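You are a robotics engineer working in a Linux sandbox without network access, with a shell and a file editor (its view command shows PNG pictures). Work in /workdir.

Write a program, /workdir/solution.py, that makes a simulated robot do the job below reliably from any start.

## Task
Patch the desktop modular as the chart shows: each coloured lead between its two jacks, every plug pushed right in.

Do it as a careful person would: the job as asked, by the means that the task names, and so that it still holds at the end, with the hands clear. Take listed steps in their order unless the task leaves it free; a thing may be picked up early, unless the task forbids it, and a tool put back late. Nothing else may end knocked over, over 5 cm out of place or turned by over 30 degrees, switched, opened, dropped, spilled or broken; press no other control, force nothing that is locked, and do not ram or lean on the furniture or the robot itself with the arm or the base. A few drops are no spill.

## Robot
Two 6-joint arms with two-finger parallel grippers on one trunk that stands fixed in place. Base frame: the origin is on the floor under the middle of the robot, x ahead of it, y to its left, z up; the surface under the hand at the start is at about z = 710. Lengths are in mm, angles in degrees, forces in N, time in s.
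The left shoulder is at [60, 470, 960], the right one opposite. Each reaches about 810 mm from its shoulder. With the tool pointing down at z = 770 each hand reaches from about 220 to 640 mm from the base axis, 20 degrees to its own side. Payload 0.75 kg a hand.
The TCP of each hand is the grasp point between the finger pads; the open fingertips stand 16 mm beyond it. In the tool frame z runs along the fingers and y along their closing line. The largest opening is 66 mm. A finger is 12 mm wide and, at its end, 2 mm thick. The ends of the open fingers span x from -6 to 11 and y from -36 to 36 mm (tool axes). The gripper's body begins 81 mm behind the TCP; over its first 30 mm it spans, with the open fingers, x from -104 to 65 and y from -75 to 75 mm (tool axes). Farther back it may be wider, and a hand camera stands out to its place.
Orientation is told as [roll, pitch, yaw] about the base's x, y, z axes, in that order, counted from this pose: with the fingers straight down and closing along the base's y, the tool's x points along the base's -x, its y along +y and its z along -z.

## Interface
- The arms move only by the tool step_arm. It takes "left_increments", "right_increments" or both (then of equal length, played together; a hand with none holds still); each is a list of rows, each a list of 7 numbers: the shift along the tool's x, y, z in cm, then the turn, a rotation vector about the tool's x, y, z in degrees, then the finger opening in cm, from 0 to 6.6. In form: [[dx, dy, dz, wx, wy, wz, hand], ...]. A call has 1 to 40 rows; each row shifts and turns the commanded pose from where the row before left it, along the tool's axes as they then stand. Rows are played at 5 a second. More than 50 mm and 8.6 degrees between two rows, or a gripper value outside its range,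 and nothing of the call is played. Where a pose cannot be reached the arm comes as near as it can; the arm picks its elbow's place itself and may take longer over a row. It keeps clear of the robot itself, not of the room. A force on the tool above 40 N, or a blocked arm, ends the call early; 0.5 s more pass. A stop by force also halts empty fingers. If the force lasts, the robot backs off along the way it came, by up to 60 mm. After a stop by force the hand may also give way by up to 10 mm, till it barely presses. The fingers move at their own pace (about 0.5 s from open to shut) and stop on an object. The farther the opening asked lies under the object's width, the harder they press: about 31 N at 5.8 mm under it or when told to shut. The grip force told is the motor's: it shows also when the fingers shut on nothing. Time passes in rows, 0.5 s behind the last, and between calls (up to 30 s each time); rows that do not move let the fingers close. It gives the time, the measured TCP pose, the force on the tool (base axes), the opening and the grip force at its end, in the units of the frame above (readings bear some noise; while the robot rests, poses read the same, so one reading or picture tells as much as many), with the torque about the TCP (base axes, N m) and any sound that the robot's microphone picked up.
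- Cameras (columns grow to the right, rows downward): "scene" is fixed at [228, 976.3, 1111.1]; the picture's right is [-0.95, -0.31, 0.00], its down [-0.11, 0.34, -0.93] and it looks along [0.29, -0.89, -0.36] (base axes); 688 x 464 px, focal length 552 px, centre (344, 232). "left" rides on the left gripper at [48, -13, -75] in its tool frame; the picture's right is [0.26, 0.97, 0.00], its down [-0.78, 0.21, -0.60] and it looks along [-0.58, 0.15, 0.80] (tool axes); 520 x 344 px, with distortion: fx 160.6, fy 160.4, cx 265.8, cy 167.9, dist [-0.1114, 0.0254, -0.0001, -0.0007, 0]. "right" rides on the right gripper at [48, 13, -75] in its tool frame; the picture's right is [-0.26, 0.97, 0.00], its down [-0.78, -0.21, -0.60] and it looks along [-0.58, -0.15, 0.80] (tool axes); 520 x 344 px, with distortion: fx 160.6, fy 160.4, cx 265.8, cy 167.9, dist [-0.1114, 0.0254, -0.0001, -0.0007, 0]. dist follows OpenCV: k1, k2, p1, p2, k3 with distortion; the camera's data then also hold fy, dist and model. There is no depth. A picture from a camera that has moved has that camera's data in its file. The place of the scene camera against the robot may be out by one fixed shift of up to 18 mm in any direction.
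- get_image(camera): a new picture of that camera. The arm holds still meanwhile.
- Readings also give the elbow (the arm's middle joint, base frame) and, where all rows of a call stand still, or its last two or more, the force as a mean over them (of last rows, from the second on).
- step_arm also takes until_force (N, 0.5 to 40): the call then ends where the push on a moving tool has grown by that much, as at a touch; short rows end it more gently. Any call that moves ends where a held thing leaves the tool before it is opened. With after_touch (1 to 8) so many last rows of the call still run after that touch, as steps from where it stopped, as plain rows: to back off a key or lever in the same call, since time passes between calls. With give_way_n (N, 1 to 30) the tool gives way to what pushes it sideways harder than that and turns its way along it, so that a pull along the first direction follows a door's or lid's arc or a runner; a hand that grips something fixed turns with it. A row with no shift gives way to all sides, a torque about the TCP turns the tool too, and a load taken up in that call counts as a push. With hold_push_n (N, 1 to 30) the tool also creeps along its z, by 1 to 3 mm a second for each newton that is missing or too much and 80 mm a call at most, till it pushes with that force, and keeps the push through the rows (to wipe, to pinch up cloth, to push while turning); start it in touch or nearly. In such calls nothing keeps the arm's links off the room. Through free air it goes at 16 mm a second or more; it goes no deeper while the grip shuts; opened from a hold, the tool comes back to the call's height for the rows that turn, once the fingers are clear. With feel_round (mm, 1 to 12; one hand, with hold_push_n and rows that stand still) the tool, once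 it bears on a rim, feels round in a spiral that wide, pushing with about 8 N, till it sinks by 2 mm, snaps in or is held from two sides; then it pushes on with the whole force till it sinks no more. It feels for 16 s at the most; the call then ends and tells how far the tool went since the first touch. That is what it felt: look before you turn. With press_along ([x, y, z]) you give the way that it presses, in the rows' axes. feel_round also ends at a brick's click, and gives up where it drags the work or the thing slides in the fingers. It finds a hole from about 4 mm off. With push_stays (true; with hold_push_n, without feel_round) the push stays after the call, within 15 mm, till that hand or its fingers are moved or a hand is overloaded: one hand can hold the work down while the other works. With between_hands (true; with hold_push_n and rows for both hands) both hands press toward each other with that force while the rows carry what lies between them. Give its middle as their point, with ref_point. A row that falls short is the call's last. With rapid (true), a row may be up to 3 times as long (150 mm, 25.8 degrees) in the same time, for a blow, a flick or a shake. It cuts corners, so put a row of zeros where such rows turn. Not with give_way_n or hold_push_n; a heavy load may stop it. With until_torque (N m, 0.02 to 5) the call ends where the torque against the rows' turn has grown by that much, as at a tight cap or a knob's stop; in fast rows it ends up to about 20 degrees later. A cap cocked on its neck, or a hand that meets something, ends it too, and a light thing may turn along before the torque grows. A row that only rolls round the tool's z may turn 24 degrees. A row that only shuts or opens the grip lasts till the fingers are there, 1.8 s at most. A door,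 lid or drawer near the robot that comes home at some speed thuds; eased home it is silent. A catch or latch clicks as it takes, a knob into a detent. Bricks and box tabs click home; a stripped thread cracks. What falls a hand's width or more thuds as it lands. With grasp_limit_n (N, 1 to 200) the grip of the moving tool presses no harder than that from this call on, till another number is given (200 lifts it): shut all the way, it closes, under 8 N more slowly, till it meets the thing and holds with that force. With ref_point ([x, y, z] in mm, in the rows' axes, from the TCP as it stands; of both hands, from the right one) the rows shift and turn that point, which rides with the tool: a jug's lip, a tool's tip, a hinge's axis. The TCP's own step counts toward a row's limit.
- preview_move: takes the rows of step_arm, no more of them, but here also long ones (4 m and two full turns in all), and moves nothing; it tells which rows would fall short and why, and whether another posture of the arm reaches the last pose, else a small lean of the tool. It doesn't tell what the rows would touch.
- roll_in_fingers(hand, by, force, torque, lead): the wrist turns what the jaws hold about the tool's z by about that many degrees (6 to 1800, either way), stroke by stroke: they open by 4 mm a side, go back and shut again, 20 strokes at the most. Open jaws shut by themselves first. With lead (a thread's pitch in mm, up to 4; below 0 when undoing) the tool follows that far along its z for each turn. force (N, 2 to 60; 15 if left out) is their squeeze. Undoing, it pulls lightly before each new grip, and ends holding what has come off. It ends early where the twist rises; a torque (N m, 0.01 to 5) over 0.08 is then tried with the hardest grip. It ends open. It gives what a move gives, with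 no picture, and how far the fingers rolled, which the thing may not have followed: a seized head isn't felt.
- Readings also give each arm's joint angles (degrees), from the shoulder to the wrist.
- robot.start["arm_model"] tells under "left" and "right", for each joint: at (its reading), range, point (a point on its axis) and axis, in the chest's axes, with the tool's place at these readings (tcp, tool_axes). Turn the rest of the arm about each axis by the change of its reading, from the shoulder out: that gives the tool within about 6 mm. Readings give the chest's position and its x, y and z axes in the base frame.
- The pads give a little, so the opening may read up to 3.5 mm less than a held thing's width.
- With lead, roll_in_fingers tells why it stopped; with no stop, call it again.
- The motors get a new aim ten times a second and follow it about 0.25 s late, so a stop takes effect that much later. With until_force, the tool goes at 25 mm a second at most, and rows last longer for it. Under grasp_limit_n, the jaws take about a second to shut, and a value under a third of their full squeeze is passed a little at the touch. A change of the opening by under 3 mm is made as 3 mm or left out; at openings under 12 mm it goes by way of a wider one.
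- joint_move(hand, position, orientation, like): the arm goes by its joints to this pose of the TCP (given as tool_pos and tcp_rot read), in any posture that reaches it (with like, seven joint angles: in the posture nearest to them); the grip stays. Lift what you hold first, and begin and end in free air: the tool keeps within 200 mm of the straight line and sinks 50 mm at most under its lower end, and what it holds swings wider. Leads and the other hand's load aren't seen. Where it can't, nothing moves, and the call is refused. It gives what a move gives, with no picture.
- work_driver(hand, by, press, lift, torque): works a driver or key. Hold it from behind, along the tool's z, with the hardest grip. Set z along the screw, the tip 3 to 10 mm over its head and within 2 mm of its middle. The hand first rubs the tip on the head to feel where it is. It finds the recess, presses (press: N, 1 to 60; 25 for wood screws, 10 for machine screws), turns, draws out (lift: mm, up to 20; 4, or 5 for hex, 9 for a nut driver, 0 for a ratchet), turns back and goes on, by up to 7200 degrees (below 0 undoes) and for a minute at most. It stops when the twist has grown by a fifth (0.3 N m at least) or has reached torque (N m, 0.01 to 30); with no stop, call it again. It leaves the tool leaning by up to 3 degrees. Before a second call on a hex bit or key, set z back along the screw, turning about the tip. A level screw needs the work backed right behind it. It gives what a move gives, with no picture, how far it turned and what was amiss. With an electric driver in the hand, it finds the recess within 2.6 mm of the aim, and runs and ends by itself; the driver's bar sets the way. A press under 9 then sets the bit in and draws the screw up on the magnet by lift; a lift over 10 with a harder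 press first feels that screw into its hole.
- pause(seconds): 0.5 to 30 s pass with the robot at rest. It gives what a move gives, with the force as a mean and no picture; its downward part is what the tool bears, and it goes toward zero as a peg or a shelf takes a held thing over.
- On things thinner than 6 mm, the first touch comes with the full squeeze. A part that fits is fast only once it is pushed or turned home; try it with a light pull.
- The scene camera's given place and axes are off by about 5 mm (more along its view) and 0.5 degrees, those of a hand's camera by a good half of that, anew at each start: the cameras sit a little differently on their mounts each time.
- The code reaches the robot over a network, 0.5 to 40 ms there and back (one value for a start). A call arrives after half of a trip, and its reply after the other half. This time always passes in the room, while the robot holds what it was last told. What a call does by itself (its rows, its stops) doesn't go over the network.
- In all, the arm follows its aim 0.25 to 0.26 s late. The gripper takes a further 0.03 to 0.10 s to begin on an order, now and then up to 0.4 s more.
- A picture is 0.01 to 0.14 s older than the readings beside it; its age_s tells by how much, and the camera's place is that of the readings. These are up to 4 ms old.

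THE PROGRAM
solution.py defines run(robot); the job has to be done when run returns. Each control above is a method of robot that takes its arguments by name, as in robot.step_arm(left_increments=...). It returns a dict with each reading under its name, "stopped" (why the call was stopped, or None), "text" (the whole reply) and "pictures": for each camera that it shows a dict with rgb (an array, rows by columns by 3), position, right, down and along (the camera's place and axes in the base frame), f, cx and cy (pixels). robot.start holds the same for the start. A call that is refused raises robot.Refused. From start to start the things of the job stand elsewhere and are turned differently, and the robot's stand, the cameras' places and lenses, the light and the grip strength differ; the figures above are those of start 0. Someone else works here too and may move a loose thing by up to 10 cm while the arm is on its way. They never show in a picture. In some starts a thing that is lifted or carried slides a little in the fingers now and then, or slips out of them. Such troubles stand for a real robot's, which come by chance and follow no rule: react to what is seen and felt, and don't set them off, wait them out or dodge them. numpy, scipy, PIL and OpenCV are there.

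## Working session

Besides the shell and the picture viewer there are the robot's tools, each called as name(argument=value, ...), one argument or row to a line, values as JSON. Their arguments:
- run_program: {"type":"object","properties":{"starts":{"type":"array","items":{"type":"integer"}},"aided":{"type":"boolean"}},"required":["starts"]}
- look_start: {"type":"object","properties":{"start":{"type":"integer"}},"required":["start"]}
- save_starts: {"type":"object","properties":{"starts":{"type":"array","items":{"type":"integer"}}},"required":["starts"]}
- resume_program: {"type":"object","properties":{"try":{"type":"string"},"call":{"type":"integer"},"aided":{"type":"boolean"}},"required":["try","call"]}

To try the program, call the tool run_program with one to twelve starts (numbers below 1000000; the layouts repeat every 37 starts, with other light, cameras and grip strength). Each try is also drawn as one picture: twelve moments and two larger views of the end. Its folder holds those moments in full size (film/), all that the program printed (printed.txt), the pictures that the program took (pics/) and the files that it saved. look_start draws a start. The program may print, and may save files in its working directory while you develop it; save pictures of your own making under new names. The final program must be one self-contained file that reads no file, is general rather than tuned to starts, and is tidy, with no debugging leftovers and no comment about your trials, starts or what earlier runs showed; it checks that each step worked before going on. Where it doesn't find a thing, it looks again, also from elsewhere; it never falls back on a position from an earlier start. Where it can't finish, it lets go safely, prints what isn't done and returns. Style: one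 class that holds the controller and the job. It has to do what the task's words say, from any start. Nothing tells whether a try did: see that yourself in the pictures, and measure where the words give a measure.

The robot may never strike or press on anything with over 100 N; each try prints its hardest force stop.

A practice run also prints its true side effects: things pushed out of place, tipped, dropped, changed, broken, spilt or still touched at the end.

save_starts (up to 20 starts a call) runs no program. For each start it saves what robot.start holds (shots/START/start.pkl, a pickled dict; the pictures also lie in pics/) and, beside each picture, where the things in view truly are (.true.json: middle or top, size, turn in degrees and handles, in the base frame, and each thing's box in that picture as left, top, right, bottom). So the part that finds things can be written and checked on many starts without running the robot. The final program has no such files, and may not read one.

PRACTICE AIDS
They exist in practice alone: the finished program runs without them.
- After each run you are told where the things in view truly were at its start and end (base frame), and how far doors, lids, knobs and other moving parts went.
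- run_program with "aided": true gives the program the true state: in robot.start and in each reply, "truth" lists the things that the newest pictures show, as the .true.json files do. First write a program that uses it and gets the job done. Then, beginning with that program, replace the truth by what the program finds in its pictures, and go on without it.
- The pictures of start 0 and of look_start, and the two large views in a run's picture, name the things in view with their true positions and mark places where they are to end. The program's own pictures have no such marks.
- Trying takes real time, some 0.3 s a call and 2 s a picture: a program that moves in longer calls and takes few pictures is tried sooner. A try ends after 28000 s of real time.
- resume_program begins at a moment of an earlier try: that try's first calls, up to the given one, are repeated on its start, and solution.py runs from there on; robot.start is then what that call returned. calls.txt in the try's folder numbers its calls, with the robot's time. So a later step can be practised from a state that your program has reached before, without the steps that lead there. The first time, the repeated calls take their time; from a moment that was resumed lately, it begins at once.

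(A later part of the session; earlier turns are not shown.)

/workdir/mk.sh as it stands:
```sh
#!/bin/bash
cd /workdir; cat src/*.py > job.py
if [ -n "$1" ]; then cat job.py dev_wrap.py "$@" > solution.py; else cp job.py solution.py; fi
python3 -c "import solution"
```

```bash
cd /workdir && ./mk.sh && wc -l solution.py && python3 -m py_compile solution.py && grep -n "truth\|open(\|pickle\|import " solution.py | head -20
```

```text
2213 solution.py
7:import collections
8:import functools
9:import itertools
10:import warnings
11:from types import SimpleNamespace
13:import cv2
14:import numpy as np
15:from scipy import ndimage
16:from scipy.optimize import least_squares
17:from scipy.spatial.transform import Rotation
```

```bash
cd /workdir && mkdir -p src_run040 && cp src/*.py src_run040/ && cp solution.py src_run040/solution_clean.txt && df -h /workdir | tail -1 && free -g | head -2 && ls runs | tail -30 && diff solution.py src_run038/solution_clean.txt
```

```text
/dev/vda        252G  5.4G   76G   7% /
               total        used        free      shared  buff/cache   available
Mem:               3           0           3           0           0           3
037_start223
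037_start236
037_start237
037_start241
037_start242
037_start249
037_start250
037_start252
037_start253
037_start255
037_start256
037_start257
038_start300
038_start301
038_start302
038_start303
038_start304
038_start305
038_start306
038_start307
038_start308
038_start309
038_start310
038_start311
039_start300
039_start301
039_start302
039_start307
039_start308
039_start310
1195,1201d1194
<     @staticmethod
<     def paint_by(view, plug, colour, across, rise):
<         """How much of a colour a picture shows at some distances to the left of where a loose plug is gripped."""
<         spots = block(np.arange(-8, 9, 2) + GRIP_AT, across, (rise,)) @ [plug.axis, unit(np.cross(UP, plug.axis)), UP]
<         pixels = project(view, plug.centre + spots)
<         return np.mean((colour_map(pick_up(view.tints, pixels), colour, view.wood) > 0.45) * pick_up(view.free, pixels))
< 
1204c1197,1200
<         return any(self.paint_by(view, plug, colour, range(-14, 15), -4) > 0.09 for colour, places in self.last_seen.items()
---
>         spots = block(np.arange(-8, 9, 2) + GRIP_AT, range(-14, 15), (-4,)) @ [plug.axis, unit(np.cross(UP, plug.axis)), UP]
>         pixels = project(view, plug.centre + spots)
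>         return any(np.mean((colour_map(pick_up(view.tints, pixels), colour, view.wood) > 0.45) * pick_up(view.free, pixels)) > 0.09
>                    for colour, places in self.last_seen.items()
1207,1211d1202
<     def free_side(self, view, plug):
<         """The direction from a loose plug to that side on which a picture shows less of the leads."""
<         left, right = (sum(self.paint_by(view, plug, colour, side * np.arange(10, 20), 2) for colour in COLOURS) for side in (1, -1))
<         return np.sign(right - left) * unit(np.cross(UP, plug.axis))
< 
1660,1670d1650
<     def wedge_in(self, hand, pad, aim, side):
<         """Work a fingertip that has landed on a neighbouring plug sideways, until it sinks in between; tell whether it did."""
<         for reach in range(4, 25, 4):
<             target = aim + reach * side + max((self.point_of(hand, pad) - aim)[2] - 5, -2) * UP
<             room = self.clearance(hand, placed(hand, self.joints(hand), target + 14 * UP, pad))
<             if room < 3 or not self.creep(hand, pad, target, stride=4):
<                 break
<             if (self.point_of(hand, pad) - aim)[2] < 5:
<                 return self.lower(hand, pad, aim + reach * side, (-1, 2, 4), 2.2) > -6
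<         return False
< 
1687,1688c1667,1668
<             down = self.guide(hand, hold.pad, aim + 8 * UP, tolerance=2.0) and self.lower(hand, hold.pad, aim, (-1, 2, 4), 2.2) > -6
<             if down or self.wedge_in(hand, hold.pad, aim, self.free_side(view, plug)):
---
>             if (self.guide(hand, hold.pad, aim + 8 * UP, tolerance=2.0)
>                     and self.lower(hand, hold.pad, aim, (-1, 2, 4), 2.2) > -6):
2113c2093
<         self.in_work, self.failed_picks[colour] = colour, []
---
>         self.in_work = colour
```

run_program(
  starts=[312,313,314,315,316,317,318,319,320,321,322,323],
)

```text
start 312: the program ran to its end; ended at 1903 s after 1413 calls; force stops 0; side effects: none; picture: runs/040_start312/film.png
truly, at the start (base frame, mm): blue patch lead middle [330.0, 360.0, 715.0]; blue patch plug middle [440.0, 466.0, 717.0], turned -55.0 degrees; blue patch plug middle [461.0, 422.0, 717.0], turned -51.0 degrees; orange patch lead middle [385.0, 356.0, 716.0]; orange patch plug middle [534.0, 358.0, 717.0], turned -95.0 degrees; orange patch plug middle [529.0, 326.0, 716.0], turned -97.0 degrees; yellow patch lead middle [441.0, 278.0, 713.0]; yellow patch plug middle [589.0, 274.0, 717.0], turned -99.0 degrees; yellow patch plug middle [583.0, 234.0, 717.0], turned -99.0 degrees; purple patch lead middle [425.0, -250.0, 714.0]; purple patch plug middle [576.0, -238.0, 717.0], turned -91.0 degrees; purple patch plug middle [568.0, -275.0, 717.0], turned -97.0 degrees; green patch lead middle [541.0, -298.0, 714.0]; green patch plug middle [687.0, -282.0, 717.0], turned -91.0 degrees; green patch plug middle [686.0, -322.0, 717.0], turned -90.0 degrees; red patch lead middle [415.0, -328.0, 716.0]
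truly, at the end (base frame, mm): blue patch lead middle [394.0, 23.0, 778.0]; blue patch plug middle [367.0, 34.0, 754.0], turned 80.0 degrees; blue patch plug middle [406.0, -29.0, 754.0], turned -55.0 degrees; orange patch lead middle [407.0, -92.0, 780.0]; orange patch plug middle [444.0, -155.0, 754.0], turned -159.0 degrees; orange patch plug middle [364.0, -28.0, 754.0], turned -66.0 degrees; yellow patch lead middle [501.0, 126.0, 785.0]; yellow patch plug middle [414.0, 157.0, 754.0], turned 111.0 degrees; yellow patch plug middle [453.0, 93.0, 754.0], turned 11.0 degrees; purple patch lead middle [437.0, -58.0, 818.0]; purple patch plug middle [402.0, -153.0, 754.0], turned 52.0 degrees; purple patch plug middle [362.0, -89.0, 754.0], turned 119.0 degrees; green patch lead middle [394.0, 44.0, 782.0]; green patch plug middle [446.0, -93.0, 754.0], turned 65.0 degrees; green patch plug middle [371.0, 158.0, 754.0], turned 10.0 degrees; red patch lead middle [408.0, 89.0, 783.0]
All leads are patched.

start 313: the program ran to its end; ended at 1654 s after 1206 calls; force stops 0; side effects: none; picture: runs/040_start313/film.png
truly, at the start (base frame, mm): blue patch lead middle [309.0, 403.0, 713.0]; blue patch plug middle [462.0, 404.0, 717.0], turned -91.0 degrees; blue patch plug middle [445.0, 365.0, 717.0], turned -95.0 degrees; orange patch lead middle [388.0, 311.0, 713.0]; orange patch plug middle [534.0, 313.0, 717.0], turned -96.0 degrees; orange patch plug middle [535.0, 274.0, 717.0], turned -98.0 degrees; yellow patch lead middle [417.0, 221.0, 713.0]; yellow patch plug middle [565.0, 226.0, 717.0], turned -96.0 degrees; yellow patch plug middle [561.0, 186.0, 717.0], turned -96.0 degrees; purple patch lead middle [425.0,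 -277.0, 713.0]; purple patch plug middle [574.0, -274.0, 717.0], turned -97.0 degrees; purple patch plug middle [569.0, -314.0, 717.0], turned -97.0 degrees; green patch lead middle [381.0, -405.0, 713.0]; green patch plug middle [523.0, -364.0, 717.0], turned -82.0 degrees; green patch plug middle [529.0, -403.0, 717.0], turned -82.0 degrees; red patch lead middle [553.0, -409.0, 713.0]
truly, at the end (base frame, mm): blue patch lead middle [464.0, -5.0, 783.0]; blue patch plug middle [450.0, -74.0, 754.0], turned 137.0 degrees; blue patch plug middle [408.0, -12.0, 754.0], turned -72.0 degrees; orange patch lead middle [452.0, -198.0, 797.0]; orange patch plug middle [408.0, -74.0, 754.0], turned 143.0 degrees; orange patch plug middle [493.0, -198.0, 754.0], turned 74.0 degrees; yellow patch lead middle [459.0, 81.0, 773.0]; yellow patch plug middle [450.0, 112.0, 754.0], turned 80.0 degrees; yellow patch plug middle [492.0, 50.0, 754.0], turned -69.0 degrees; purple patch lead middle [491.0, -119.0, 825.0]; purple patch plug middle [409.0, -136.0, 754.0], turned -130.0 degrees; purple patch plug middle [451.0, -198.0, 754.0], turned 83.0 degrees; green patch lead middle [453.0, -12.0, 802.0]; green patch plug middle [408.0, 112.0, 754.0], turned 90.0 degrees; green patch plug middle [492.0, -136.0, 754.0], turned 57.0 degrees; red patch lead middle [425.0, -22.0, 771.0]
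All leads are patched.

start 314: the program ran to its end; ended at 1767 s after 1263 calls; force stops 0; side effects: none; picture: runs/040_start314/film.png
truly, at the start (base frame, mm): blue patch lead middle [344.0, 399.0, 713.0]; blue patch plug middle [489.0, 431.0, 717.0], turned -85.0 degrees; blue patch plug middle [493.0, 391.0, 717.0], turned -85.0 degrees; orange patch lead middle [409.0, 337.0, 713.0]; orange patch plug middle [562.0, 347.0, 717.0], turned -88.0 degrees; orange patch plug middle [548.0, 302.0, 717.0], turned -98.0 degrees; yellow patch lead middle [434.0, 252.0, 713.0]; yellow patch plug middle [580.0, 275.0, 717.0], turned -91.0 degrees; yellow patch plug middle [582.0, 235.0, 717.0], turned -90.0 degrees; purple patch lead middle [506.0, -230.0, 713.0]; purple patch plug middle [656.0, -237.0, 717.0], turned -106.0 degrees; purple patch plug middle [645.0, -276.0, 717.0], turned -106.0 degrees; green patch lead middle [397.0, -351.0, 713.0]; green patch plug middle [541.0, -314.0, 717.0], turned -84.0 degrees; green patch plug middle [545.0, -354.0, 717.0], turned -84.0 degrees; red patch lead middle [478.0, -416.0, 713.0]
truly, at the end (base frame, mm): blue patch lead middle [442.0, 64.0, 797.0]; blue patch plug middle [411.0, -27.0, 754.0], turned 169.0 degrees; blue patch plug middle [369.0, 35.0, 754.0], turned -130.0 degrees; orange patch lead middle [469.0, -55.0, 791.0]; orange patch plug middle [369.0, -27.0, 754.0], turned 147.0 degrees; orange patch plug middle [452.0, -152.0, 754.0], turned -177.0 degrees; yellow patch lead middle [436.0, 134.0, 773.0]; yellow patch plug middle [412.0, 159.0, 754.0], turned 100.0 degrees; yellow patch plug middle [454.0, 96.0, 754.0], turned 9.0 degrees; purple patch lead middle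 [337.0, -130.0, 763.0]; purple patch plug middle [368.0, -89.0, 754.0], turned -159.0 degrees; purple patch plug middle [410.0, -151.0, 754.0], turned 72.0 degrees; green patch lead middle [470.0, 61.0, 819.0]; green patch plug middle [452.0, -89.0, 754.0], turned 128.0 degrees; green patch plug middle [370.0, 159.0, 754.0], turned 54.0 degrees; red patch lead middle [433.0, 92.0, 795.0]
All leads are patched.

start 315: the program ran to its end; ended at 217 s after 108 calls; force stops 0; side effects: none; picture: runs/040_start315/film.png
truly, at the start (base frame, mm): blue patch lead middle [446.0, 506.0, 713.0]; blue patch plug middle [576.0, 435.0, 717.0], turned -111.0 degrees; orange patch lead middle [457.0, 332.0, 716.0]; orange patch plug middle [592.0, 394.0, 717.0], turned -72.0 degrees; orange patch plug middle [605.0, 345.0, 717.0], turned -76.0 degrees; yellow patch lead middle [506.0, 331.0, 714.0]; yellow patch plug middle [647.0, 265.0, 717.0], turned -124.0 degrees; yellow patch plug middle [608.0, 234.0, 717.0], turned -116.0 degrees; purple patch lead middle [435.0, -232.0, 713.0]; purple patch plug middle [584.0, -224.0, 717.0], turned -98.0 degrees; purple patch plug middle [578.0, -264.0, 717.0], turned -98.0 degrees; green patch lead middle [410.0, -353.0, 713.0]; green patch plug middle [554.0, -318.0, 717.0], turned -84.0 degrees; green patch plug middle [558.0, -358.0, 717.0], turned -84.0 degrees; red patch lead middle [408.0, -435.0, 713.0]; red patch plug middle [555.0, -418.0, 717.0], turned -91.0 degrees
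truly, at the end (base frame, mm): blue patch lead middle [446.0, 506.0, 713.0]; blue patch plug middle [590.0, 472.0, 717.0], turned -111.0 degrees; orange patch lead middle [457.0, 332.0, 716.0]; orange patch plug middle [605.0, 345.0, 717.0], turned -76.0 degrees; yellow patch lead middle [506.0, 331.0, 714.0]; yellow patch plug middle [647.0, 265.0, 717.0], turned -124.0 degrees; yellow patch plug middle [608.0, 234.0, 717.0], turned -116.0 degrees; purple patch lead middle [435.0, -232.0, 713.0]; purple patch plug middle [584.0, -224.0, 717.0], turned -98.0 degrees; purple patch plug middle [578.0, -264.0, 717.0], turned -98.0 degrees; green patch lead middle [410.0, -353.0, 713.0]; green patch plug middle [554.0, -318.0, 717.0], turned -84.0 degrees; green patch plug middle [558.0, -358.0, 717.0], turned -84.0 degrees; red patch lead middle [408.0, -435.0, 713.0]; red patch plug middle [555.0, -418.0, 717.0], turned -91.0 degrees; red patch plug middle [554.0, -458.0, 717.0], turned -91.0 degrees
truly, parts that move: oscillator tune knob turns from 0 (shut) to 270 (open) degrees: 135 at the start, 135 to 135 on the way, 135 at the end; sequencer tempo knob turns from 0 (shut) to 270 (open) degrees: 135 at the start, 135 to 135 on the way, 135 at the end; envelope decay knob turns from 0 (shut) to 270 (open) degrees: 135 at the start, 135 to 135 on the way, 135 at the end; amplifier gain knob turns from 0 (shut) to 270 (open) degrees: 135 at the start, 135 to 135 on the way, 135 at the end; filter colour knob turns from 0 (shut) to 270 (open) degrees: 135 at the start, 135 to 135 on the way, 135 at the end; wobbler rate knob turns from 0 (shut) to 270 (open) degrees: 135 at the start, 135 to 135 on the way, 135 at the end
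Stopped because the right arm could not be calibrated on the modular's jacks
Not patched: all leads

start 316: the program ran to its end; ended at 3018 s after 2169 calls; force stops 1, the hardest at 40 N; side effects: none; picture: runs/040_start316/film.png
truly, at the start (base frame, mm): blue patch lead middle [320.0, 499.0, 713.0]; blue patch plug middle [463.0, 460.0, 717.0], turned -113.0 degrees; blue patch plug middle [447.0, 423.0, 717.0], turned -113.0 degrees; orange patch lead middle [509.0, 305.0, 713.0]; orange patch plug middle [634.0, 307.0, 717.0], turned -68.0 degrees; orange patch plug middle [649.0, 270.0, 717.0], turned -68.0 degrees; yellow patch lead middle [345.0, 275.0, 713.0]; yellow patch plug middle [492.0, 295.0, 717.0], turned -90.0 degrees; yellow patch plug middle [493.0, 255.0, 717.0], turned -90.0 degrees; purple patch lead middle [376.0, -275.0, 713.0]; purple patch plug middle [519.0, -238.0, 717.0], turned -83.0 degrees; purple patch plug middle [524.0, -277.0, 717.0], turned -83.0 degrees; green patch lead middle [433.0, -339.0, 713.0]; green patch plug middle [581.0, -324.0, 717.0], turned -90.0 degrees; green patch plug middle [578.0, -364.0, 717.0], turned -92.0 degrees; red patch lead middle [332.0, -428.0, 715.0]
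truly, at the end (base frame, mm): blue patch lead middle [415.0, -4.0, 794.0]; blue patch plug middle [427.0, -35.0, 754.0], turned -169.0 degrees; blue patch plug middle [379.0, 22.0, 754.0], turned 16.0 degrees; orange patch lead middle [462.0, -115.0, 772.0]; orange patch plug middle [483.0, -154.0, 754.0], turned 70.0 degrees; orange patch plug middle [386.0, -39.0, 754.0], turned 16.0 degrees; yellow patch lead middle [490.0, 66.0, 786.0]; yellow patch plug middle [407.0, 150.0, 754.0], turned 122.0 degrees; yellow patch plug middle [456.0, 93.0, 754.0], turned 78.0 degrees; purple patch lead middle [477.0, -79.0, 821.0]; purple patch plug middle [393.0, -101.0, 754.0], turned -146.0 degrees; purple patch plug middle [441.0, -158.0, 754.0], turned 83.0 degrees; green patch lead middle [429.0, 47.0, 810.0]; green patch plug middle [366.0, 145.0, 754.0], turned -118.0 degrees; green patch plug middle [476.0, -92.0, 754.0], turned 125.0 degrees; red patch lead middle [433.0, 17.0, 778.0]
All leads are patched.

start 317: the program ran to its end; ended at 2218 s after 1571 calls; force stops 3, the hardest at 40 N; side effects: none; picture: runs/040_start317/film.png
truly, at the start (base frame, mm): blue patch lead middle [589.0, 522.0, 713.0]; blue patch plug middle [723.0, 459.0, 717.0], turned -123.0 degrees; blue patch plug middle [701.0, 425.0, 717.0], turned -123.0 degrees; orange patch lead middle [332.0, 415.0, 713.0]; orange patch plug middle [480.0, 404.0, 717.0], turned -102.0 degrees; orange patch plug middle [472.0, 365.0, 717.0], turned -102.0 degrees; yellow patch lead middle [506.0, 280.0, 713.0]; yellow patch plug middle [648.0, 310.0, 717.0], turned -79.0 degrees; yellow patch plug middle [656.0, 270.0, 717.0], turned -79.0 degrees; purple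 patch lead middle [382.0, -212.0, 713.0]; purple patch plug middle [529.0, -190.0, 717.0], turned -89.0 degrees; purple patch plug middle [529.0, -230.0, 717.0], turned -89.0 degrees; green patch lead middle [428.0, -301.0, 713.0]; green patch plug middle [572.0, -264.0, 717.0], turned -84.0 degrees; green patch plug middle [576.0, -304.0, 717.0], turned -84.0 degrees; red patch lead middle [558.0, -409.0, 713.0]
truly, at the end (base frame, mm): blue patch lead middle [461.0, 66.0, 789.0]; blue patch plug middle [418.0, 22.0, 754.0], turned 130.0 degrees; blue patch plug middle [374.0, 82.0, 754.0], turned 126.0 degrees; orange patch lead middle [440.0, -43.0, 779.0]; orange patch plug middle [376.0, 20.0, 754.0], turned -111.0 degrees; orange patch plug middle [464.0, -101.0, 754.0], turned 89.0 degrees; yellow patch lead middle [380.0, 136.0, 783.0]; yellow patch plug middle [411.0, 208.0, 754.0], turned 98.0 degrees; yellow patch plug middle [455.0, 147.0, 754.0], turned -43.0 degrees; purple patch lead middle [460.0, -25.0, 837.0]; purple patch plug middle [378.0, -42.0, 754.0], turned -164.0 degrees; purple patch plug middle [422.0, -102.0, 754.0], turned 89.0 degrees; green patch lead middle [457.0, 93.0, 828.0]; green patch plug middle [369.0, 206.0, 754.0], turned 45.0 degrees; green patch plug middle [462.0, -39.0, 754.0], turned 58.0 degrees; red patch lead middle [377.0, 73.0, 793.0]
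All leads are patched.

start 318: the program ran to its end; ended at 1800 s after 1324 calls; force stops 1, the hardest at 40 N; side effects: none; picture: runs/040_start318/film.png
truly, at the start (base frame, mm): blue patch lead middle [607.0, 261.0, 718.0]; blue patch plug middle [724.0, 347.0, 717.0], turned -59.0 degrees; blue patch plug middle [744.0, 313.0, 717.0], turned -59.0 degrees; orange patch lead middle [447.0, 378.0, 713.0]; orange patch plug middle [595.0, 367.0, 717.0], turned -102.0 degrees; orange patch plug middle [586.0, 328.0, 717.0], turned -102.0 degrees; yellow patch lead middle [480.0, 248.0, 713.0]; yellow patch plug middle [625.0, 279.0, 717.0], turned -86.0 degrees; yellow patch plug middle [628.0, 239.0, 717.0], turned -86.0 degrees; purple patch lead middle [499.0, -279.0, 713.0]; purple patch plug middle [642.0, -241.0, 717.0], turned -83.0 degrees; purple patch plug middle [647.0, -281.0, 717.0], turned -83.0 degrees; green patch lead middle [478.0, -362.0, 713.0]; green patch plug middle [620.0, -320.0, 717.0], turned -82.0 degrees; green patch plug middle [626.0, -360.0, 717.0], turned -82.0 degrees; red patch lead middle [488.0, -546.0, 713.0]
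truly, at the end (base frame, mm): blue patch lead middle [507.0, 25.0, 784.0]; blue patch plug middle [439.0, 41.0, 754.0], turned 69.0 degrees; blue patch plug middle [477.0, -24.0, 754.0], turned -55.0 degrees; orange patch lead middle [488.0, -54.0, 793.0]; orange patch plug middle [435.0, -21.0, 754.0], turned 99.0 degrees; orange patch plug middle [510.0, -151.0, 754.0], turned 148.0 degrees; yellow patch lead middle [562.0, 122.0, 781.0]; yellow patch plug middle [489.0, 161.0, 754.0], turned 103.0 degrees; yellow patch plug middle [527.0, 97.0, 754.0], turned -56.0 degrees; purple patch lead middle [407.0, -99.0, 763.0]; purple patch plug middle [468.0, -148.0, 754.0], turned 84.0 degrees; purple patch plug middle [431.0, -83.0, 754.0], turned 54.0 degrees; green patch lead middle [486.0, 41.0, 784.0]; green patch plug middle [514.0, -89.0, 754.0], turned 168.0 degrees; green patch plug middle [447.0, 164.0, 754.0], turned 47.0 degrees; red patch lead middle [468.0, 72.0, 771.0]
All leads are patched.

start 319: the program ran to its end; ended at 2438 s after 1704 calls; force stops 1, the hardest at 40 N; side effects: none; picture: runs/040_start319/film.png
truly, at the start (base frame, mm): blue patch lead middle [391.0, 408.0, 713.0]; blue patch plug middle [537.0, 387.0, 717.0], turned -106.0 degrees; blue patch plug middle [526.0, 349.0, 717.0], turned -106.0 degrees; orange patch lead middle [478.0, 324.0, 713.0]; orange patch plug middle [626.0, 317.0, 717.0], turned -100.0 degrees; orange patch plug middle [619.0, 277.0, 717.0], turned -100.0 degrees; yellow patch lead middle [374.0, 188.0, 713.0]; yellow patch plug middle [517.0, 225.0, 717.0], turned -83.0 degrees; yellow patch plug middle [522.0, 185.0, 717.0], turned -83.0 degrees; purple patch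 lead middle [498.0, -273.0, 734.0]; purple patch plug middle [641.0, -273.0, 717.0], turned -96.0 degrees; purple patch plug middle [637.0, -314.0, 717.0], turned -96.0 degrees; green patch lead middle [383.0, -349.0, 713.0]; green patch plug middle [531.0, -355.0, 717.0], turned -100.0 degrees; green patch plug middle [524.0, -394.0, 717.0], turned -100.0 degrees; red patch lead middle [512.0, -450.0, 713.0]
truly, at the end (base frame, mm): blue patch lead middle [371.0, -70.0, 790.0]; blue patch plug middle [349.0, -38.0, 754.0], turned -171.0 degrees; blue patch plug middle [392.0, -99.0, 754.0], turned -131.0 degrees; orange patch lead middle [376.0, -119.0, 778.0]; orange patch plug middle [350.0, -100.0, 754.0], turned -68.0 degrees; orange patch plug middle [435.0, -223.0, 754.0], turned -146.0 degrees; yellow patch lead middle [422.0, 71.0, 771.0]; yellow patch plug middle [390.0, 87.0, 754.0], turned 69.0 degrees; yellow patch plug middle [432.0, 25.0, 754.0], turned -23.0 degrees; purple patch lead middle [377.0, -153.0, 802.0]; purple patch plug middle [350.0, -162.0, 754.0], turned 57.0 degrees; purple patch plug middle [393.0, -223.0, 754.0], turned 113.0 degrees; green patch lead middle [418.0, -10.0, 793.0]; green patch plug middle [434.0, -161.0, 754.0], turned 121.0 degrees; green patch plug middle [347.0, 86.0, 754.0], turned 103.0 degrees; red patch lead middle [398.0, -74.0, 770.0]
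All leads are patched.

start 320: the program ran to its end; ended at 2011 s after 1462 calls; force stops 1, the hardest at 43 N; side effects: none; picture: runs/040_start320/film.png
truly, at the start (base frame, mm): blue patch lead middle [534.0, 602.0, 713.0]; blue patch plug middle [674.0, 554.0, 717.0], turned -116.0 degrees; blue patch plug middle [657.0, 519.0, 717.0], turned -116.0 degrees; orange patch lead middle [363.0, 508.0, 713.0]; orange patch plug middle [511.0, 513.0, 717.0], turned -96.0 degrees; orange patch plug middle [507.0, 473.0, 717.0], turned -96.0 degrees; yellow patch lead middle [481.0, 351.0, 713.0]; yellow patch plug middle [618.0, 403.0, 717.0], turned -73.0 degrees; yellow patch plug middle [630.0, 365.0, 717.0], turned -73.0 degrees; purple patch lead middle [411.0, -161.0, 713.0]; purple patch plug middle [557.0, -137.0, 717.0], turned -89.0 degrees; purple patch plug middle [558.0, -177.0, 717.0], turned -89.0 degrees; green patch lead middle [538.0, -180.0, 714.0]; green patch plug middle [684.0, -156.0, 717.0], turned -88.0 degrees; green patch plug middle [685.0, -196.0, 717.0], turned -88.0 degrees; red patch lead middle [336.0, -387.0, 713.0]
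truly, at the end (base frame, mm): blue patch lead middle [378.0, 108.0, 769.0]; blue patch plug middle [384.0, 134.0, 754.0], turned -71.0 degrees; blue patch plug middle [422.0, 70.0, 754.0], turned -31.0 degrees; orange patch lead middle [441.0, 53.0, 780.0]; orange patch plug middle [456.0, -56.0, 754.0], turned 104.0 degrees; orange patch plug middle [380.0, 72.0, 754.0], turned -45.0 degrees; yellow patch lead middle [398.0, 185.0, 775.0]; yellow patch plug middle [471.0, 191.0, 754.0], turned 45.0 degrees; yellow patch plug middle [433.0, 256.0, 754.0], turned -129.0 degrees; purple patch lead middle [447.0, 31.0, 796.0]; purple patch plug middle [376.0, 10.0, 754.0], turned -85.0 degrees; purple patch plug middle [414.0, -54.0, 754.0], turned 96.0 degrees; green patch lead middle [435.0, 130.0, 795.0]; green patch plug middle [460.0, 5.0, 754.0], turned 102.0 degrees; green patch plug middle [391.0, 258.0, 754.0], turned 85.0 degrees; red patch lead middle [455.0, 171.0, 811.0]
All leads are patched.

start 321: the program ran to its end; ended at 2437 s after 1712 calls; force stops 0; side effects: none; picture: runs/040_start321/film.png
truly, at the start (base frame, mm): blue patch lead middle [510.0, 308.0, 713.0]; blue patch plug middle [656.0, 331.0, 717.0], turned -89.0 degrees; blue patch plug middle [657.0, 291.0, 717.0], turned -89.0 degrees; orange patch lead middle [340.0, 368.0, 713.0]; orange patch plug middle [488.0, 355.0, 717.0], turned -103.0 degrees; orange patch plug middle [479.0, 316.0, 717.0], turned -103.0 degrees; yellow patch lead middle [437.0, 236.0, 713.0]; yellow patch plug middle [586.0, 235.0, 717.0], turned -98.0 degrees; yellow patch plug middle [580.0, 195.0, 717.0], turned -98.0 degrees; purple patch lead middle [370.0,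 -254.0, 713.0]; purple patch plug middle [516.0, -231.0, 717.0], turned -89.0 degrees; purple patch plug middle [517.0, -271.0, 717.0], turned -89.0 degrees; green patch lead middle [286.0, -373.0, 713.0]; green patch plug middle [420.0, -308.0, 717.0], turned -72.0 degrees; green patch plug middle [432.0, -346.0, 717.0], turned -74.0 degrees; red patch lead middle [418.0, -383.0, 713.0]
truly, at the end (base frame, mm): blue patch lead middle [334.0, 55.0, 792.0]; blue patch plug middle [299.0, 27.0, 754.0], turned 149.0 degrees; blue patch plug middle [347.0, -31.0, 754.0], turned 178.0 degrees; orange patch lead middle [360.0, -65.0, 780.0]; orange patch plug middle [305.0, -35.0, 754.0], turned 20.0 degrees; orange patch plug middle [400.0, -150.0, 754.0], turned 140.0 degrees; yellow patch lead middle [353.0, 156.0, 764.0]; yellow patch plug middle [329.0, 154.0, 754.0], turned -172.0 degrees; yellow patch plug middle [377.0, 96.0, 754.0], turned 10.0 degrees; purple patch lead middle [314.0, -69.0, 804.0]; purple patch plug middle [311.0, -97.0, 754.0], turned -34.0 degrees; purple patch plug middle [358.0, -154.0, 754.0], turned 83.0 degrees; green patch lead middle [368.0, 49.0, 806.0]; green patch plug middle [287.0, 150.0, 754.0], turned 24.0 degrees; green patch plug middle [394.0, -89.0, 754.0], turned 97.0 degrees; red patch lead middle [344.0, 70.0, 796.0]
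All leads are patched.

start 322: the program ran to its end; ended at 1924 s after 1372 calls; force stops 1, the hardest at 40 N; side effects: none; picture: runs/040_start322/film.png
truly, at the start (base frame, mm): blue patch lead middle [359.0, 522.0, 713.0]; blue patch plug middle [503.0, 557.0, 717.0], turned -84.0 degrees; blue patch plug middle [507.0, 517.0, 717.0], turned -84.0 degrees; orange patch lead middle [470.0, 430.0, 713.0]; orange patch plug middle [615.0, 458.0, 717.0], turned -87.0 degrees; orange patch plug middle [617.0, 418.0, 717.0], turned -87.0 degrees; yellow patch lead middle [402.0, 350.0, 713.0]; yellow patch plug middle [548.0, 377.0, 717.0], turned -87.0 degrees; yellow patch plug middle [550.0, 337.0, 717.0], turned -87.0 degrees; purple patch lead middle [331.0, -168.0, 713.0]; purple patch plug middle [476.0, -139.0, 717.0], turned -87.0 degrees; purple patch plug middle [479.0, -179.0, 717.0], turned -87.0 degrees; green patch lead middle [374.0, -236.0, 713.0]; green patch plug middle [521.0, -218.0, 717.0], turned -91.0 degrees; green patch plug middle [521.0, -258.0, 717.0], turned -91.0 degrees; red patch lead middle [504.0, -323.0, 713.0]
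truly, at the end (base frame, mm): blue patch lead middle [437.0, 132.0, 793.0]; blue patch plug middle [397.0, 64.0, 754.0], turned -158.0 degrees; blue patch plug middle [352.0, 123.0, 754.0], turned -90.0 degrees; orange patch lead middle [435.0, 57.0, 801.0]; orange patch plug middle [355.0, 61.0, 754.0], turned -82.0 degrees; orange patch plug middle [446.0, -58.0, 754.0], turned 22.0 degrees; yellow patch lead middle [416.0, 168.0, 775.0]; yellow patch plug middle [386.0, 250.0, 754.0], turned 88.0 degrees; yellow patch plug middle [432.0, 190.0, 754.0], turned -53.0 degrees; purple patch lead middle [438.0, 24.0, 826.0]; purple patch plug middle [359.0, -1.0, 754.0], turned -136.0 degrees; purple patch plug middle [404.0, -60.0, 754.0], turned 99.0 degrees; green patch lead middle [413.0, 159.0, 806.0]; green patch plug middle [443.0, 4.0, 754.0], turned -83.0 degrees; green patch plug middle [344.0, 247.0, 754.0], turned 40.0 degrees; red patch lead middle [405.0, 93.0, 779.0]
truly, parts that move: amplifier gain knob turns from 0 (shut) to 270 (open) degrees: 135 at the start, 135 to 135 on the way, 135 at the end; envelope decay knob turns from 0 (shut) to 270 (open) degrees: 135 at the start, 135 to 135 on the way, 135 at the end; sequencer tempo knob turns from 0 (shut) to 270 (open) degrees: 135 at the start, 135 to 135 on the way, 135 at the end; wobbler rate knob turns from 0 (shut) to 270 (open) degrees: 135 at the start, 134.8 to 135 on the way, 134.8 at the end; oscillator tune knob turns from 0 (shut) to 270 (open) degrees: 135 at the start, 135 to 135 on the way, 135 at the end; filter colour knob turns from 0 (shut) to 270 (open) degrees: 135 at the start, 135 to 135 on the way, 135 at the end
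All leads are patched.

start 323: the program ran to its end; ended at 2305 s after 1600 calls; force stops 0; side effects: none; picture: runs/040_start323/film.png
truly, at the start (base frame, mm): blue patch lead middle [355.0, 486.0, 713.0]; orange patch lead middle [513.0, 322.0, 713.0]; orange patch plug middle [639.0, 368.0, 717.0], turned -58.0 degrees; orange patch plug middle [661.0, 334.0, 717.0], turned -58.0 degrees; yellow patch lead middle [423.0, 277.0, 713.0]; yellow patch plug middle [571.0, 279.0, 717.0], turned -97.0 degrees; yellow patch plug middle [566.0, 239.0, 717.0], turned -97.0 degrees; purple patch lead middle [511.0, -267.0, 713.0]; purple patch plug middle [650.0, -214.0, 717.0], turned -77.0 degrees; purple patch plug middle [659.0, -253.0, 717.0], turned -77.0 degrees; green patch lead middle [435.0, -335.0, 713.0]; green patch plug middle [580.0, -303.0, 717.0], turned -85.0 degrees; green patch plug middle [583.0, -343.0, 717.0], turned -86.0 degrees; red patch lead middle [419.0, -482.0, 713.0]; red patch plug middle [540.0, -397.0, 717.0], turned -63.0 degrees; red patch plug middle [558.0, -432.0, 717.0], turned -63.0 degrees
truly, at the end (base frame, mm): blue patch lead middle [419.0, 9.0, 766.0]; blue patch plug middle [445.0, -28.0, 754.0], turned 133.0 degrees; blue patch plug middle [405.0, 36.0, 754.0], turned -144.0 degrees; orange patch lead middle [464.0, -41.0, 802.0]; orange patch plug middle [482.0, -153.0, 754.0], turned -161.0 degrees; orange patch plug middle [403.0, -26.0, 754.0], turned -27.0 degrees; yellow patch lead middle [478.0, 143.0, 769.0]; yellow patch plug middle [452.0, 158.0, 754.0], turned 112.0 degrees; yellow patch plug middle [492.0, 95.0, 754.0], turned -43.0 degrees; purple patch lead middle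 [376.0, -110.0, 760.0]; purple patch plug middle [440.0, -152.0, 754.0], turned 97.0 degrees; purple patch plug middle [400.0, -88.0, 754.0], turned 55.0 degrees; green patch lead middle [453.0, 38.0, 804.0]; green patch plug middle [410.0, 160.0, 754.0], turned -79.0 degrees; green patch plug middle [484.0, -91.0, 754.0], turned 105.0 degrees; red patch lead middle [443.0, 74.0, 779.0]
truly, parts that move: oscillator tune knob turns from 0 (shut) to 270 (open) degrees: 135 at the start, 135 to 135 on the way, 135 at the end; amplifier gain knob turns from 0 (shut) to 270 (open) degrees: 135 at the start, 135 to 135 on the way, 135 at the end; sequencer tempo knob turns from 0 (shut) to 270 (open) degrees: 135 at the start, 135 to 135 on the way, 135 at the end
All leads are patched.
```

```bash
cd /workdir && ls runs/040_start315 runs/040_start315/pics | head -80 && cat runs/040_start315/printed.txt && cat cl.py && grep -n "def " solution.py | sed -n 1,200p
```

```text
runs/040_start315:
calls.txt
film
film.png
pics
printed.txt
solution.py

runs/040_start315/pics:
000_left.json
000_left.png
000_right.json
000_right.png
000_scene.json
000_scene.png
006_left.json
006_left.png
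008_left.json
008_left.png
010_left.json
010_left.png
013_left.json
013_left.png
015_left.json
015_left.png
018_left.json
018_left.png
022_left.json
022_left.png
024_left.json
024_left.png
027_left.json
027_left.png
031_right.json
031_right.png
034_right.json
034_right.png
036_right.json
036_right.png
039_right.json
039_right.png
041_right.json
041_right.png
044_right.json
044_right.png
048_right.json
048_right.png
051_right.json
051_right.png
054_right.json
054_right.png
056_right.json
056_right.png
059_right.json
059_right.png
061_right.json
061_right.png
064_right.json
064_right.png
066_right.json
066_right.png
069_right.json
069_right.png
071_right.json
071_right.png
075_right.json
075_right.png
077_right.json
077_right.png
080_right.json
080_right.png
082_right.json
082_right.png
084_right.json
084_right.png
087_right.json
087_right.png
089_right.json
089_right.png
091_right.json
Stopped because the right arm could not be calibrated on the modular's jacks
Not patched: all leads
# views of a clean run, from the saved pictures alone
import json, glob
from dl import *
def cview(run, n):
    f = glob.glob(f'runs/{run}/pics/{n:03d}_[lr]*.png')[0]; j = json.load(open(f[:-4] + '.json')); hand = 'left' if 'left' in f else 'right'
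    u, _, v = np.linalg.svd(np.array([j['right'], j['down'], j['along']], float).T)
    view = SimpleNamespace(hand=hand, n=n, file=f, rgb=cv2.imread(f)[..., ::-1].astype(np.float32), position=np.array(j['position']), axes=u @ v,
                           focal=np.array([j['f'], j['fy']]), centre=np.array([j['cx'], j['cy']]), distortion=np.array(j['dist'], float))
    s = SIDE[hand]; M = np.array([[0.26 * s, 0.97, 0], [-0.78, 0.21 * s, -0.6], [-0.58, 0.15 * s, 0.8]]).T; u, _, v = np.linalg.svd(M); M = u @ v
    axes = view.axes @ M.T; view.tool = (view.position - axes @ camera_place(hand), axes)
    return view
def numbers(run): return sorted(int(f.split('/')[-1].split('_')[0]) for f in glob.glob(f'runs/{run}/pics/*_[lr]*.png'))
56:def turn(vector):
61:def turn_vector(matrix):
65:def about_x(angle):
69:def about_y(angle):
73:def about_z(angle):
77:def unit(vector):
82:def length(vector):
86:def heading(vector):
90:def wrap(angle):
94:def swing(start, end):
100:def arm_frames(hand, joints):
113:def forward(hand, joints):
117:def inverse(hand, position, axes, spare_reach=6.0, spare_angle=5.0):
141:def posed(hand, joints, position, axes):
145:    def offset(pose, origin):
155:def tool_point(hand, joints, point):
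160:def lead_per_newton(hand, joints, point):
166:def placed(hand, joints, position, point=(0, 0, 0), tolerance=1.0):
179:def rows_needed(start, end, stride, twist):
184:def paced(hand, way, stride):
192:def finger_section(opening, z):
200:def block(xs, ys, zs):
205:def finger_points(opening):
220:def box_distance(points, low, high):
226:def post_distance(points, feet, radius, height):
233:def camera_place(hand):
237:def project(view, points):
250:def rays(view, pixels):
257:def pick_up(image, pixels):
264:def level_grid(low, high, z, pitch=1.0):
269:def shifted(image, down, right):
274:def find_rings(view, low, high, z):
291:def match_grid(expected, bare, seen, reach):
349:def tint(rgb):
354:def colour_map(tints, colour, wood=None):
365:def plug_template():
367:    def on(along, radius, across):
370:    def beside(along, across):
386:def plug_outline():
407:def on_plugs(view, centres, axes, points):
413:def near_plug_evidence(view, centres, axes):
422:def sample_plug(view, centres, axes):
430:def loose_plug_evidence(view, centres, axes):
434:    def seen(*parts):
446:def loose_plug_score(views, centres, axes):
451:def has_colour(view, centre, axis):
458:def distinct(plugs):
464:def climb(score, start, spread, rounds=7, tries=160):
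477:def direction(yaw, pitch):
486:def hold_axes(axis, outward, tilt):
493:def hold_at(centre, axis):
501:def make_hold(tilt, standing):
508:def is_firm(hold):
520:    def __init__(self, robot):
553:    def read_pose(self, hand):
557:    def take(self, reply):
566:    def joints(self, hand):
570:    def corrected(hand, joints, offsets, position, axes):
577:    def pose(self, hand):
580:    def point_of(self, hand, point):
583:    def force(self, hand):
586:    def opening(self, hand):
591:    def to_panel(self, points):
594:    def from_panel(self, points):
597:    def jack_place(self, jack):
600:    def desk_z(self):
603:    def chart_frame(self, x, y, yaw):
606:    def chart_distance(self, points):
611:    def room_distance(self, points, but=None):
619:    def plug_distance(self, points, but=None, radius=BARREL_RADIUS, rise=0.0):
627:    def is_home(self, jack):
631:    def depth_in(self, jack):
634:    def clearance(self, hand, joints):
644:    def play(self, hand, poses, rest=0):
665:    def renew_command(self, hand):
670:    def set_grip(self, hand, opening, rest=2):
674:    def lag(self, hand):
677:    def strain(self, hand):
683:    def go(self, hand, way, stride=35.0, rest=0):
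692:    def learn_lags(self, hand, before):
702:    def shift(self, hand, *changes, stride=15.0, rest=0):
712:    def relax(self, hand):
716:    def creep(self, hand, point, target, wrist=None, stride=8.0):
722:    def guide(self, hand, point, target, wrist=None, tolerance=1.5):
736:    def lower(self, hand, point, aim, depths, lag):
747:    def pushing_aim(self, hand, point, goal, idle, down, side=(0, 0, 0)):
758:    def wrist_for(self, hand, point, target, axes):
762:    def swing_to(self, hand, joints):
777:    def way_over(self, hand, start, goal, level, back):
786:    def follow(self, hand, way):
809:    def travel(self, hand, goal, margin=45.0):
828:    def shake_off(self, hand, roll):
844:    def place_camera(self, view, errors):
848:    def picture(self, hand):
863:    def free_of_fingers(view, opening):
875:    def look_posture(self, hand, eye, target, spins, margin=45.0):
888:    def look(self, hand, eye, target, spin=0.0, margin=45.0):
900:    def park(self, hand):
907:    def match_rings(self, view, reach):
919:    def ring_misses(self, view):
923:    def adjust(self):
925:        def misses(values):
935:    def learn_from(self, view):
947:    def find_panel(self, hand, offsets):
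962:    def refind_panel(self, hand):
971:    def fit_panel(self, view):
977:        def on_panels(places, points):
982:        def score(places):
999:    def calibrate(self, hand):
1023:    def panel_tint(self, views):
1030:    def tints(self, view):
1035:    def chart_places(self, views):
1044:        def score(places):
1059:    def chart_wiring(self, views, place):
1072:    def read_chart(self):
1087:    def support_z(self, points):
1092:    def add_cues(self, view, colour):
1102:    def spot_plugs(self, view, colour):
1133:    def fit_lying(self, views, start, spread):
1135:        def score(values):
1148:    def fit_hold(self, view, hold):
1154:        def poses(values):
1160:        def evidence(values):
1164:        def score(values):
1178:    def standing_centre(self, jack):
1181:    def misses_at(self, plug):
1185:    def loose_plugs(self, view, colour, on_panel=False):
1196:    def paint_by(view, plug, colour, across, rise):
1202:    def shows_cable_at(self, view, plug):
1207:    def free_side(self, view, plug):
1212:    def jacks_with(self, colour):
1215:    def look_down(self, spot, height, aside=0.0, spin=0.0):
1222:    def note_leads(self, view):
1229:    def survey(self):
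1237:    def search(self, colour, thorough):
1254:    def find_plugs(self, colour, thorough):
1267:    def look_again(self, first, guesses, on_panel):
1281:    def fit_pair(self, first, second, guess):
1295:    def sight_jack(self, view, jack):
1302:        def misses(error):
1309:    def shows_plug(self, view, jack):
1312:    def measure_standing(self, view, jack, mouth):
1323:    def rate_way(self, hand, axes, positions, opening, but=None, tips_touch=False):
1347:    def jack_approaches(self, hand, jack, hold, opening=14.0, sweep=0):
1364:    def hooking(self, approach, jack, end):
1369:    def jack_approach(self, hand, jack, hold, ends, opening=14.0, sweep=0, wariness=1.0):
1376:    def other_ends(self, colour, jack=None):
1380:    def wiring_colour(self, jack):
1384:    def desk_way(plug, tilt, roll, aside):
1392:    def desk_grasps(self, plug, tilts=(45, 40, 33, 25, 15)):
1410:    def jack_grasps(self, jack, sweep=0):
1422:    def push_grasps(self, jack):
1428:    def is_hopeless(self, jack):
1432:    def dragged(self, place, jack):
1437:    def drag_risk(self, place, jack):
1445:    def crowding(self, place, colour):
1450:    def landing_place(self, hand, colour):
1452:        def cost(place):
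1460:    def tether(self, place, colour):
1464:    def resting_places(self, hand, colour):
1483:    def showing_postures(self, hand, colour):
1506:    def span(self, jack, other):
1509:    def rate_jacks(self, colour):
1519:        def visit(hand, jack, other):
1533:    def cost_after(self, colour, jack, partner, visit, routes):
1551:    def best_move(self, colour, choices):
1571:    def may_hoist(self, colour, times):
1575:    def plan_move(self, colour):
1602:    def spare_jacks(self, hand, colour, source):
1614:    def travel_to_any(self, hand, postures):
1619:    def has_barrel(self, hand):
1622:    def close_on(self, hand, centre, axis, fussy):
1636:    def let_go(self, hand):
1641:    def view_in_colour(self, hand, colour):
1646:    def measure_hold(self, hand, colour):
1650:    def inspect_hold(self, hand, colour):
1657:    def holds_well(self, hand):
1660:    def wedge_in(self, hand, pad, aim, side):
1671:    def take_loose(self, grasp, colour):
1701:    def arrive_at(self, hand, jack, step):
1714:    def face_standing(self, grasp):
1727:    def sweep(self, hand, mouth, way):
1740:    def skim(self, hand, start, way, distance):
1748:    def note_depth(self, view, jack, mouth):
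1757:    def grip_standing(self, grasp, fussy):
1788:    def forget(self, jack):
1793:    def withdraw(self, hand, pushed=None):
1805:    def lift_off(self, hand, jack):
1813:    def tip_of(self, hand):
1816:    def heard(self, word):
1819:    def slide(self, hand, mouth, depth, limit):
1856:    def is_caught(self, hand):
1868:    def take_standing(self, grasp):
1887:    def hoist(self, hand, colour):
1904:    def hover(self, hand, jack):
1918:    def enter_jack(self, hand, jack):
1930:    def clear_mouth(self, hand, mouth, radius):
1943:    def touch(self, hand, point, spot):
1949:    def next_probe(self, hand, mouth, touches):
1954:        def catch(distance):
```

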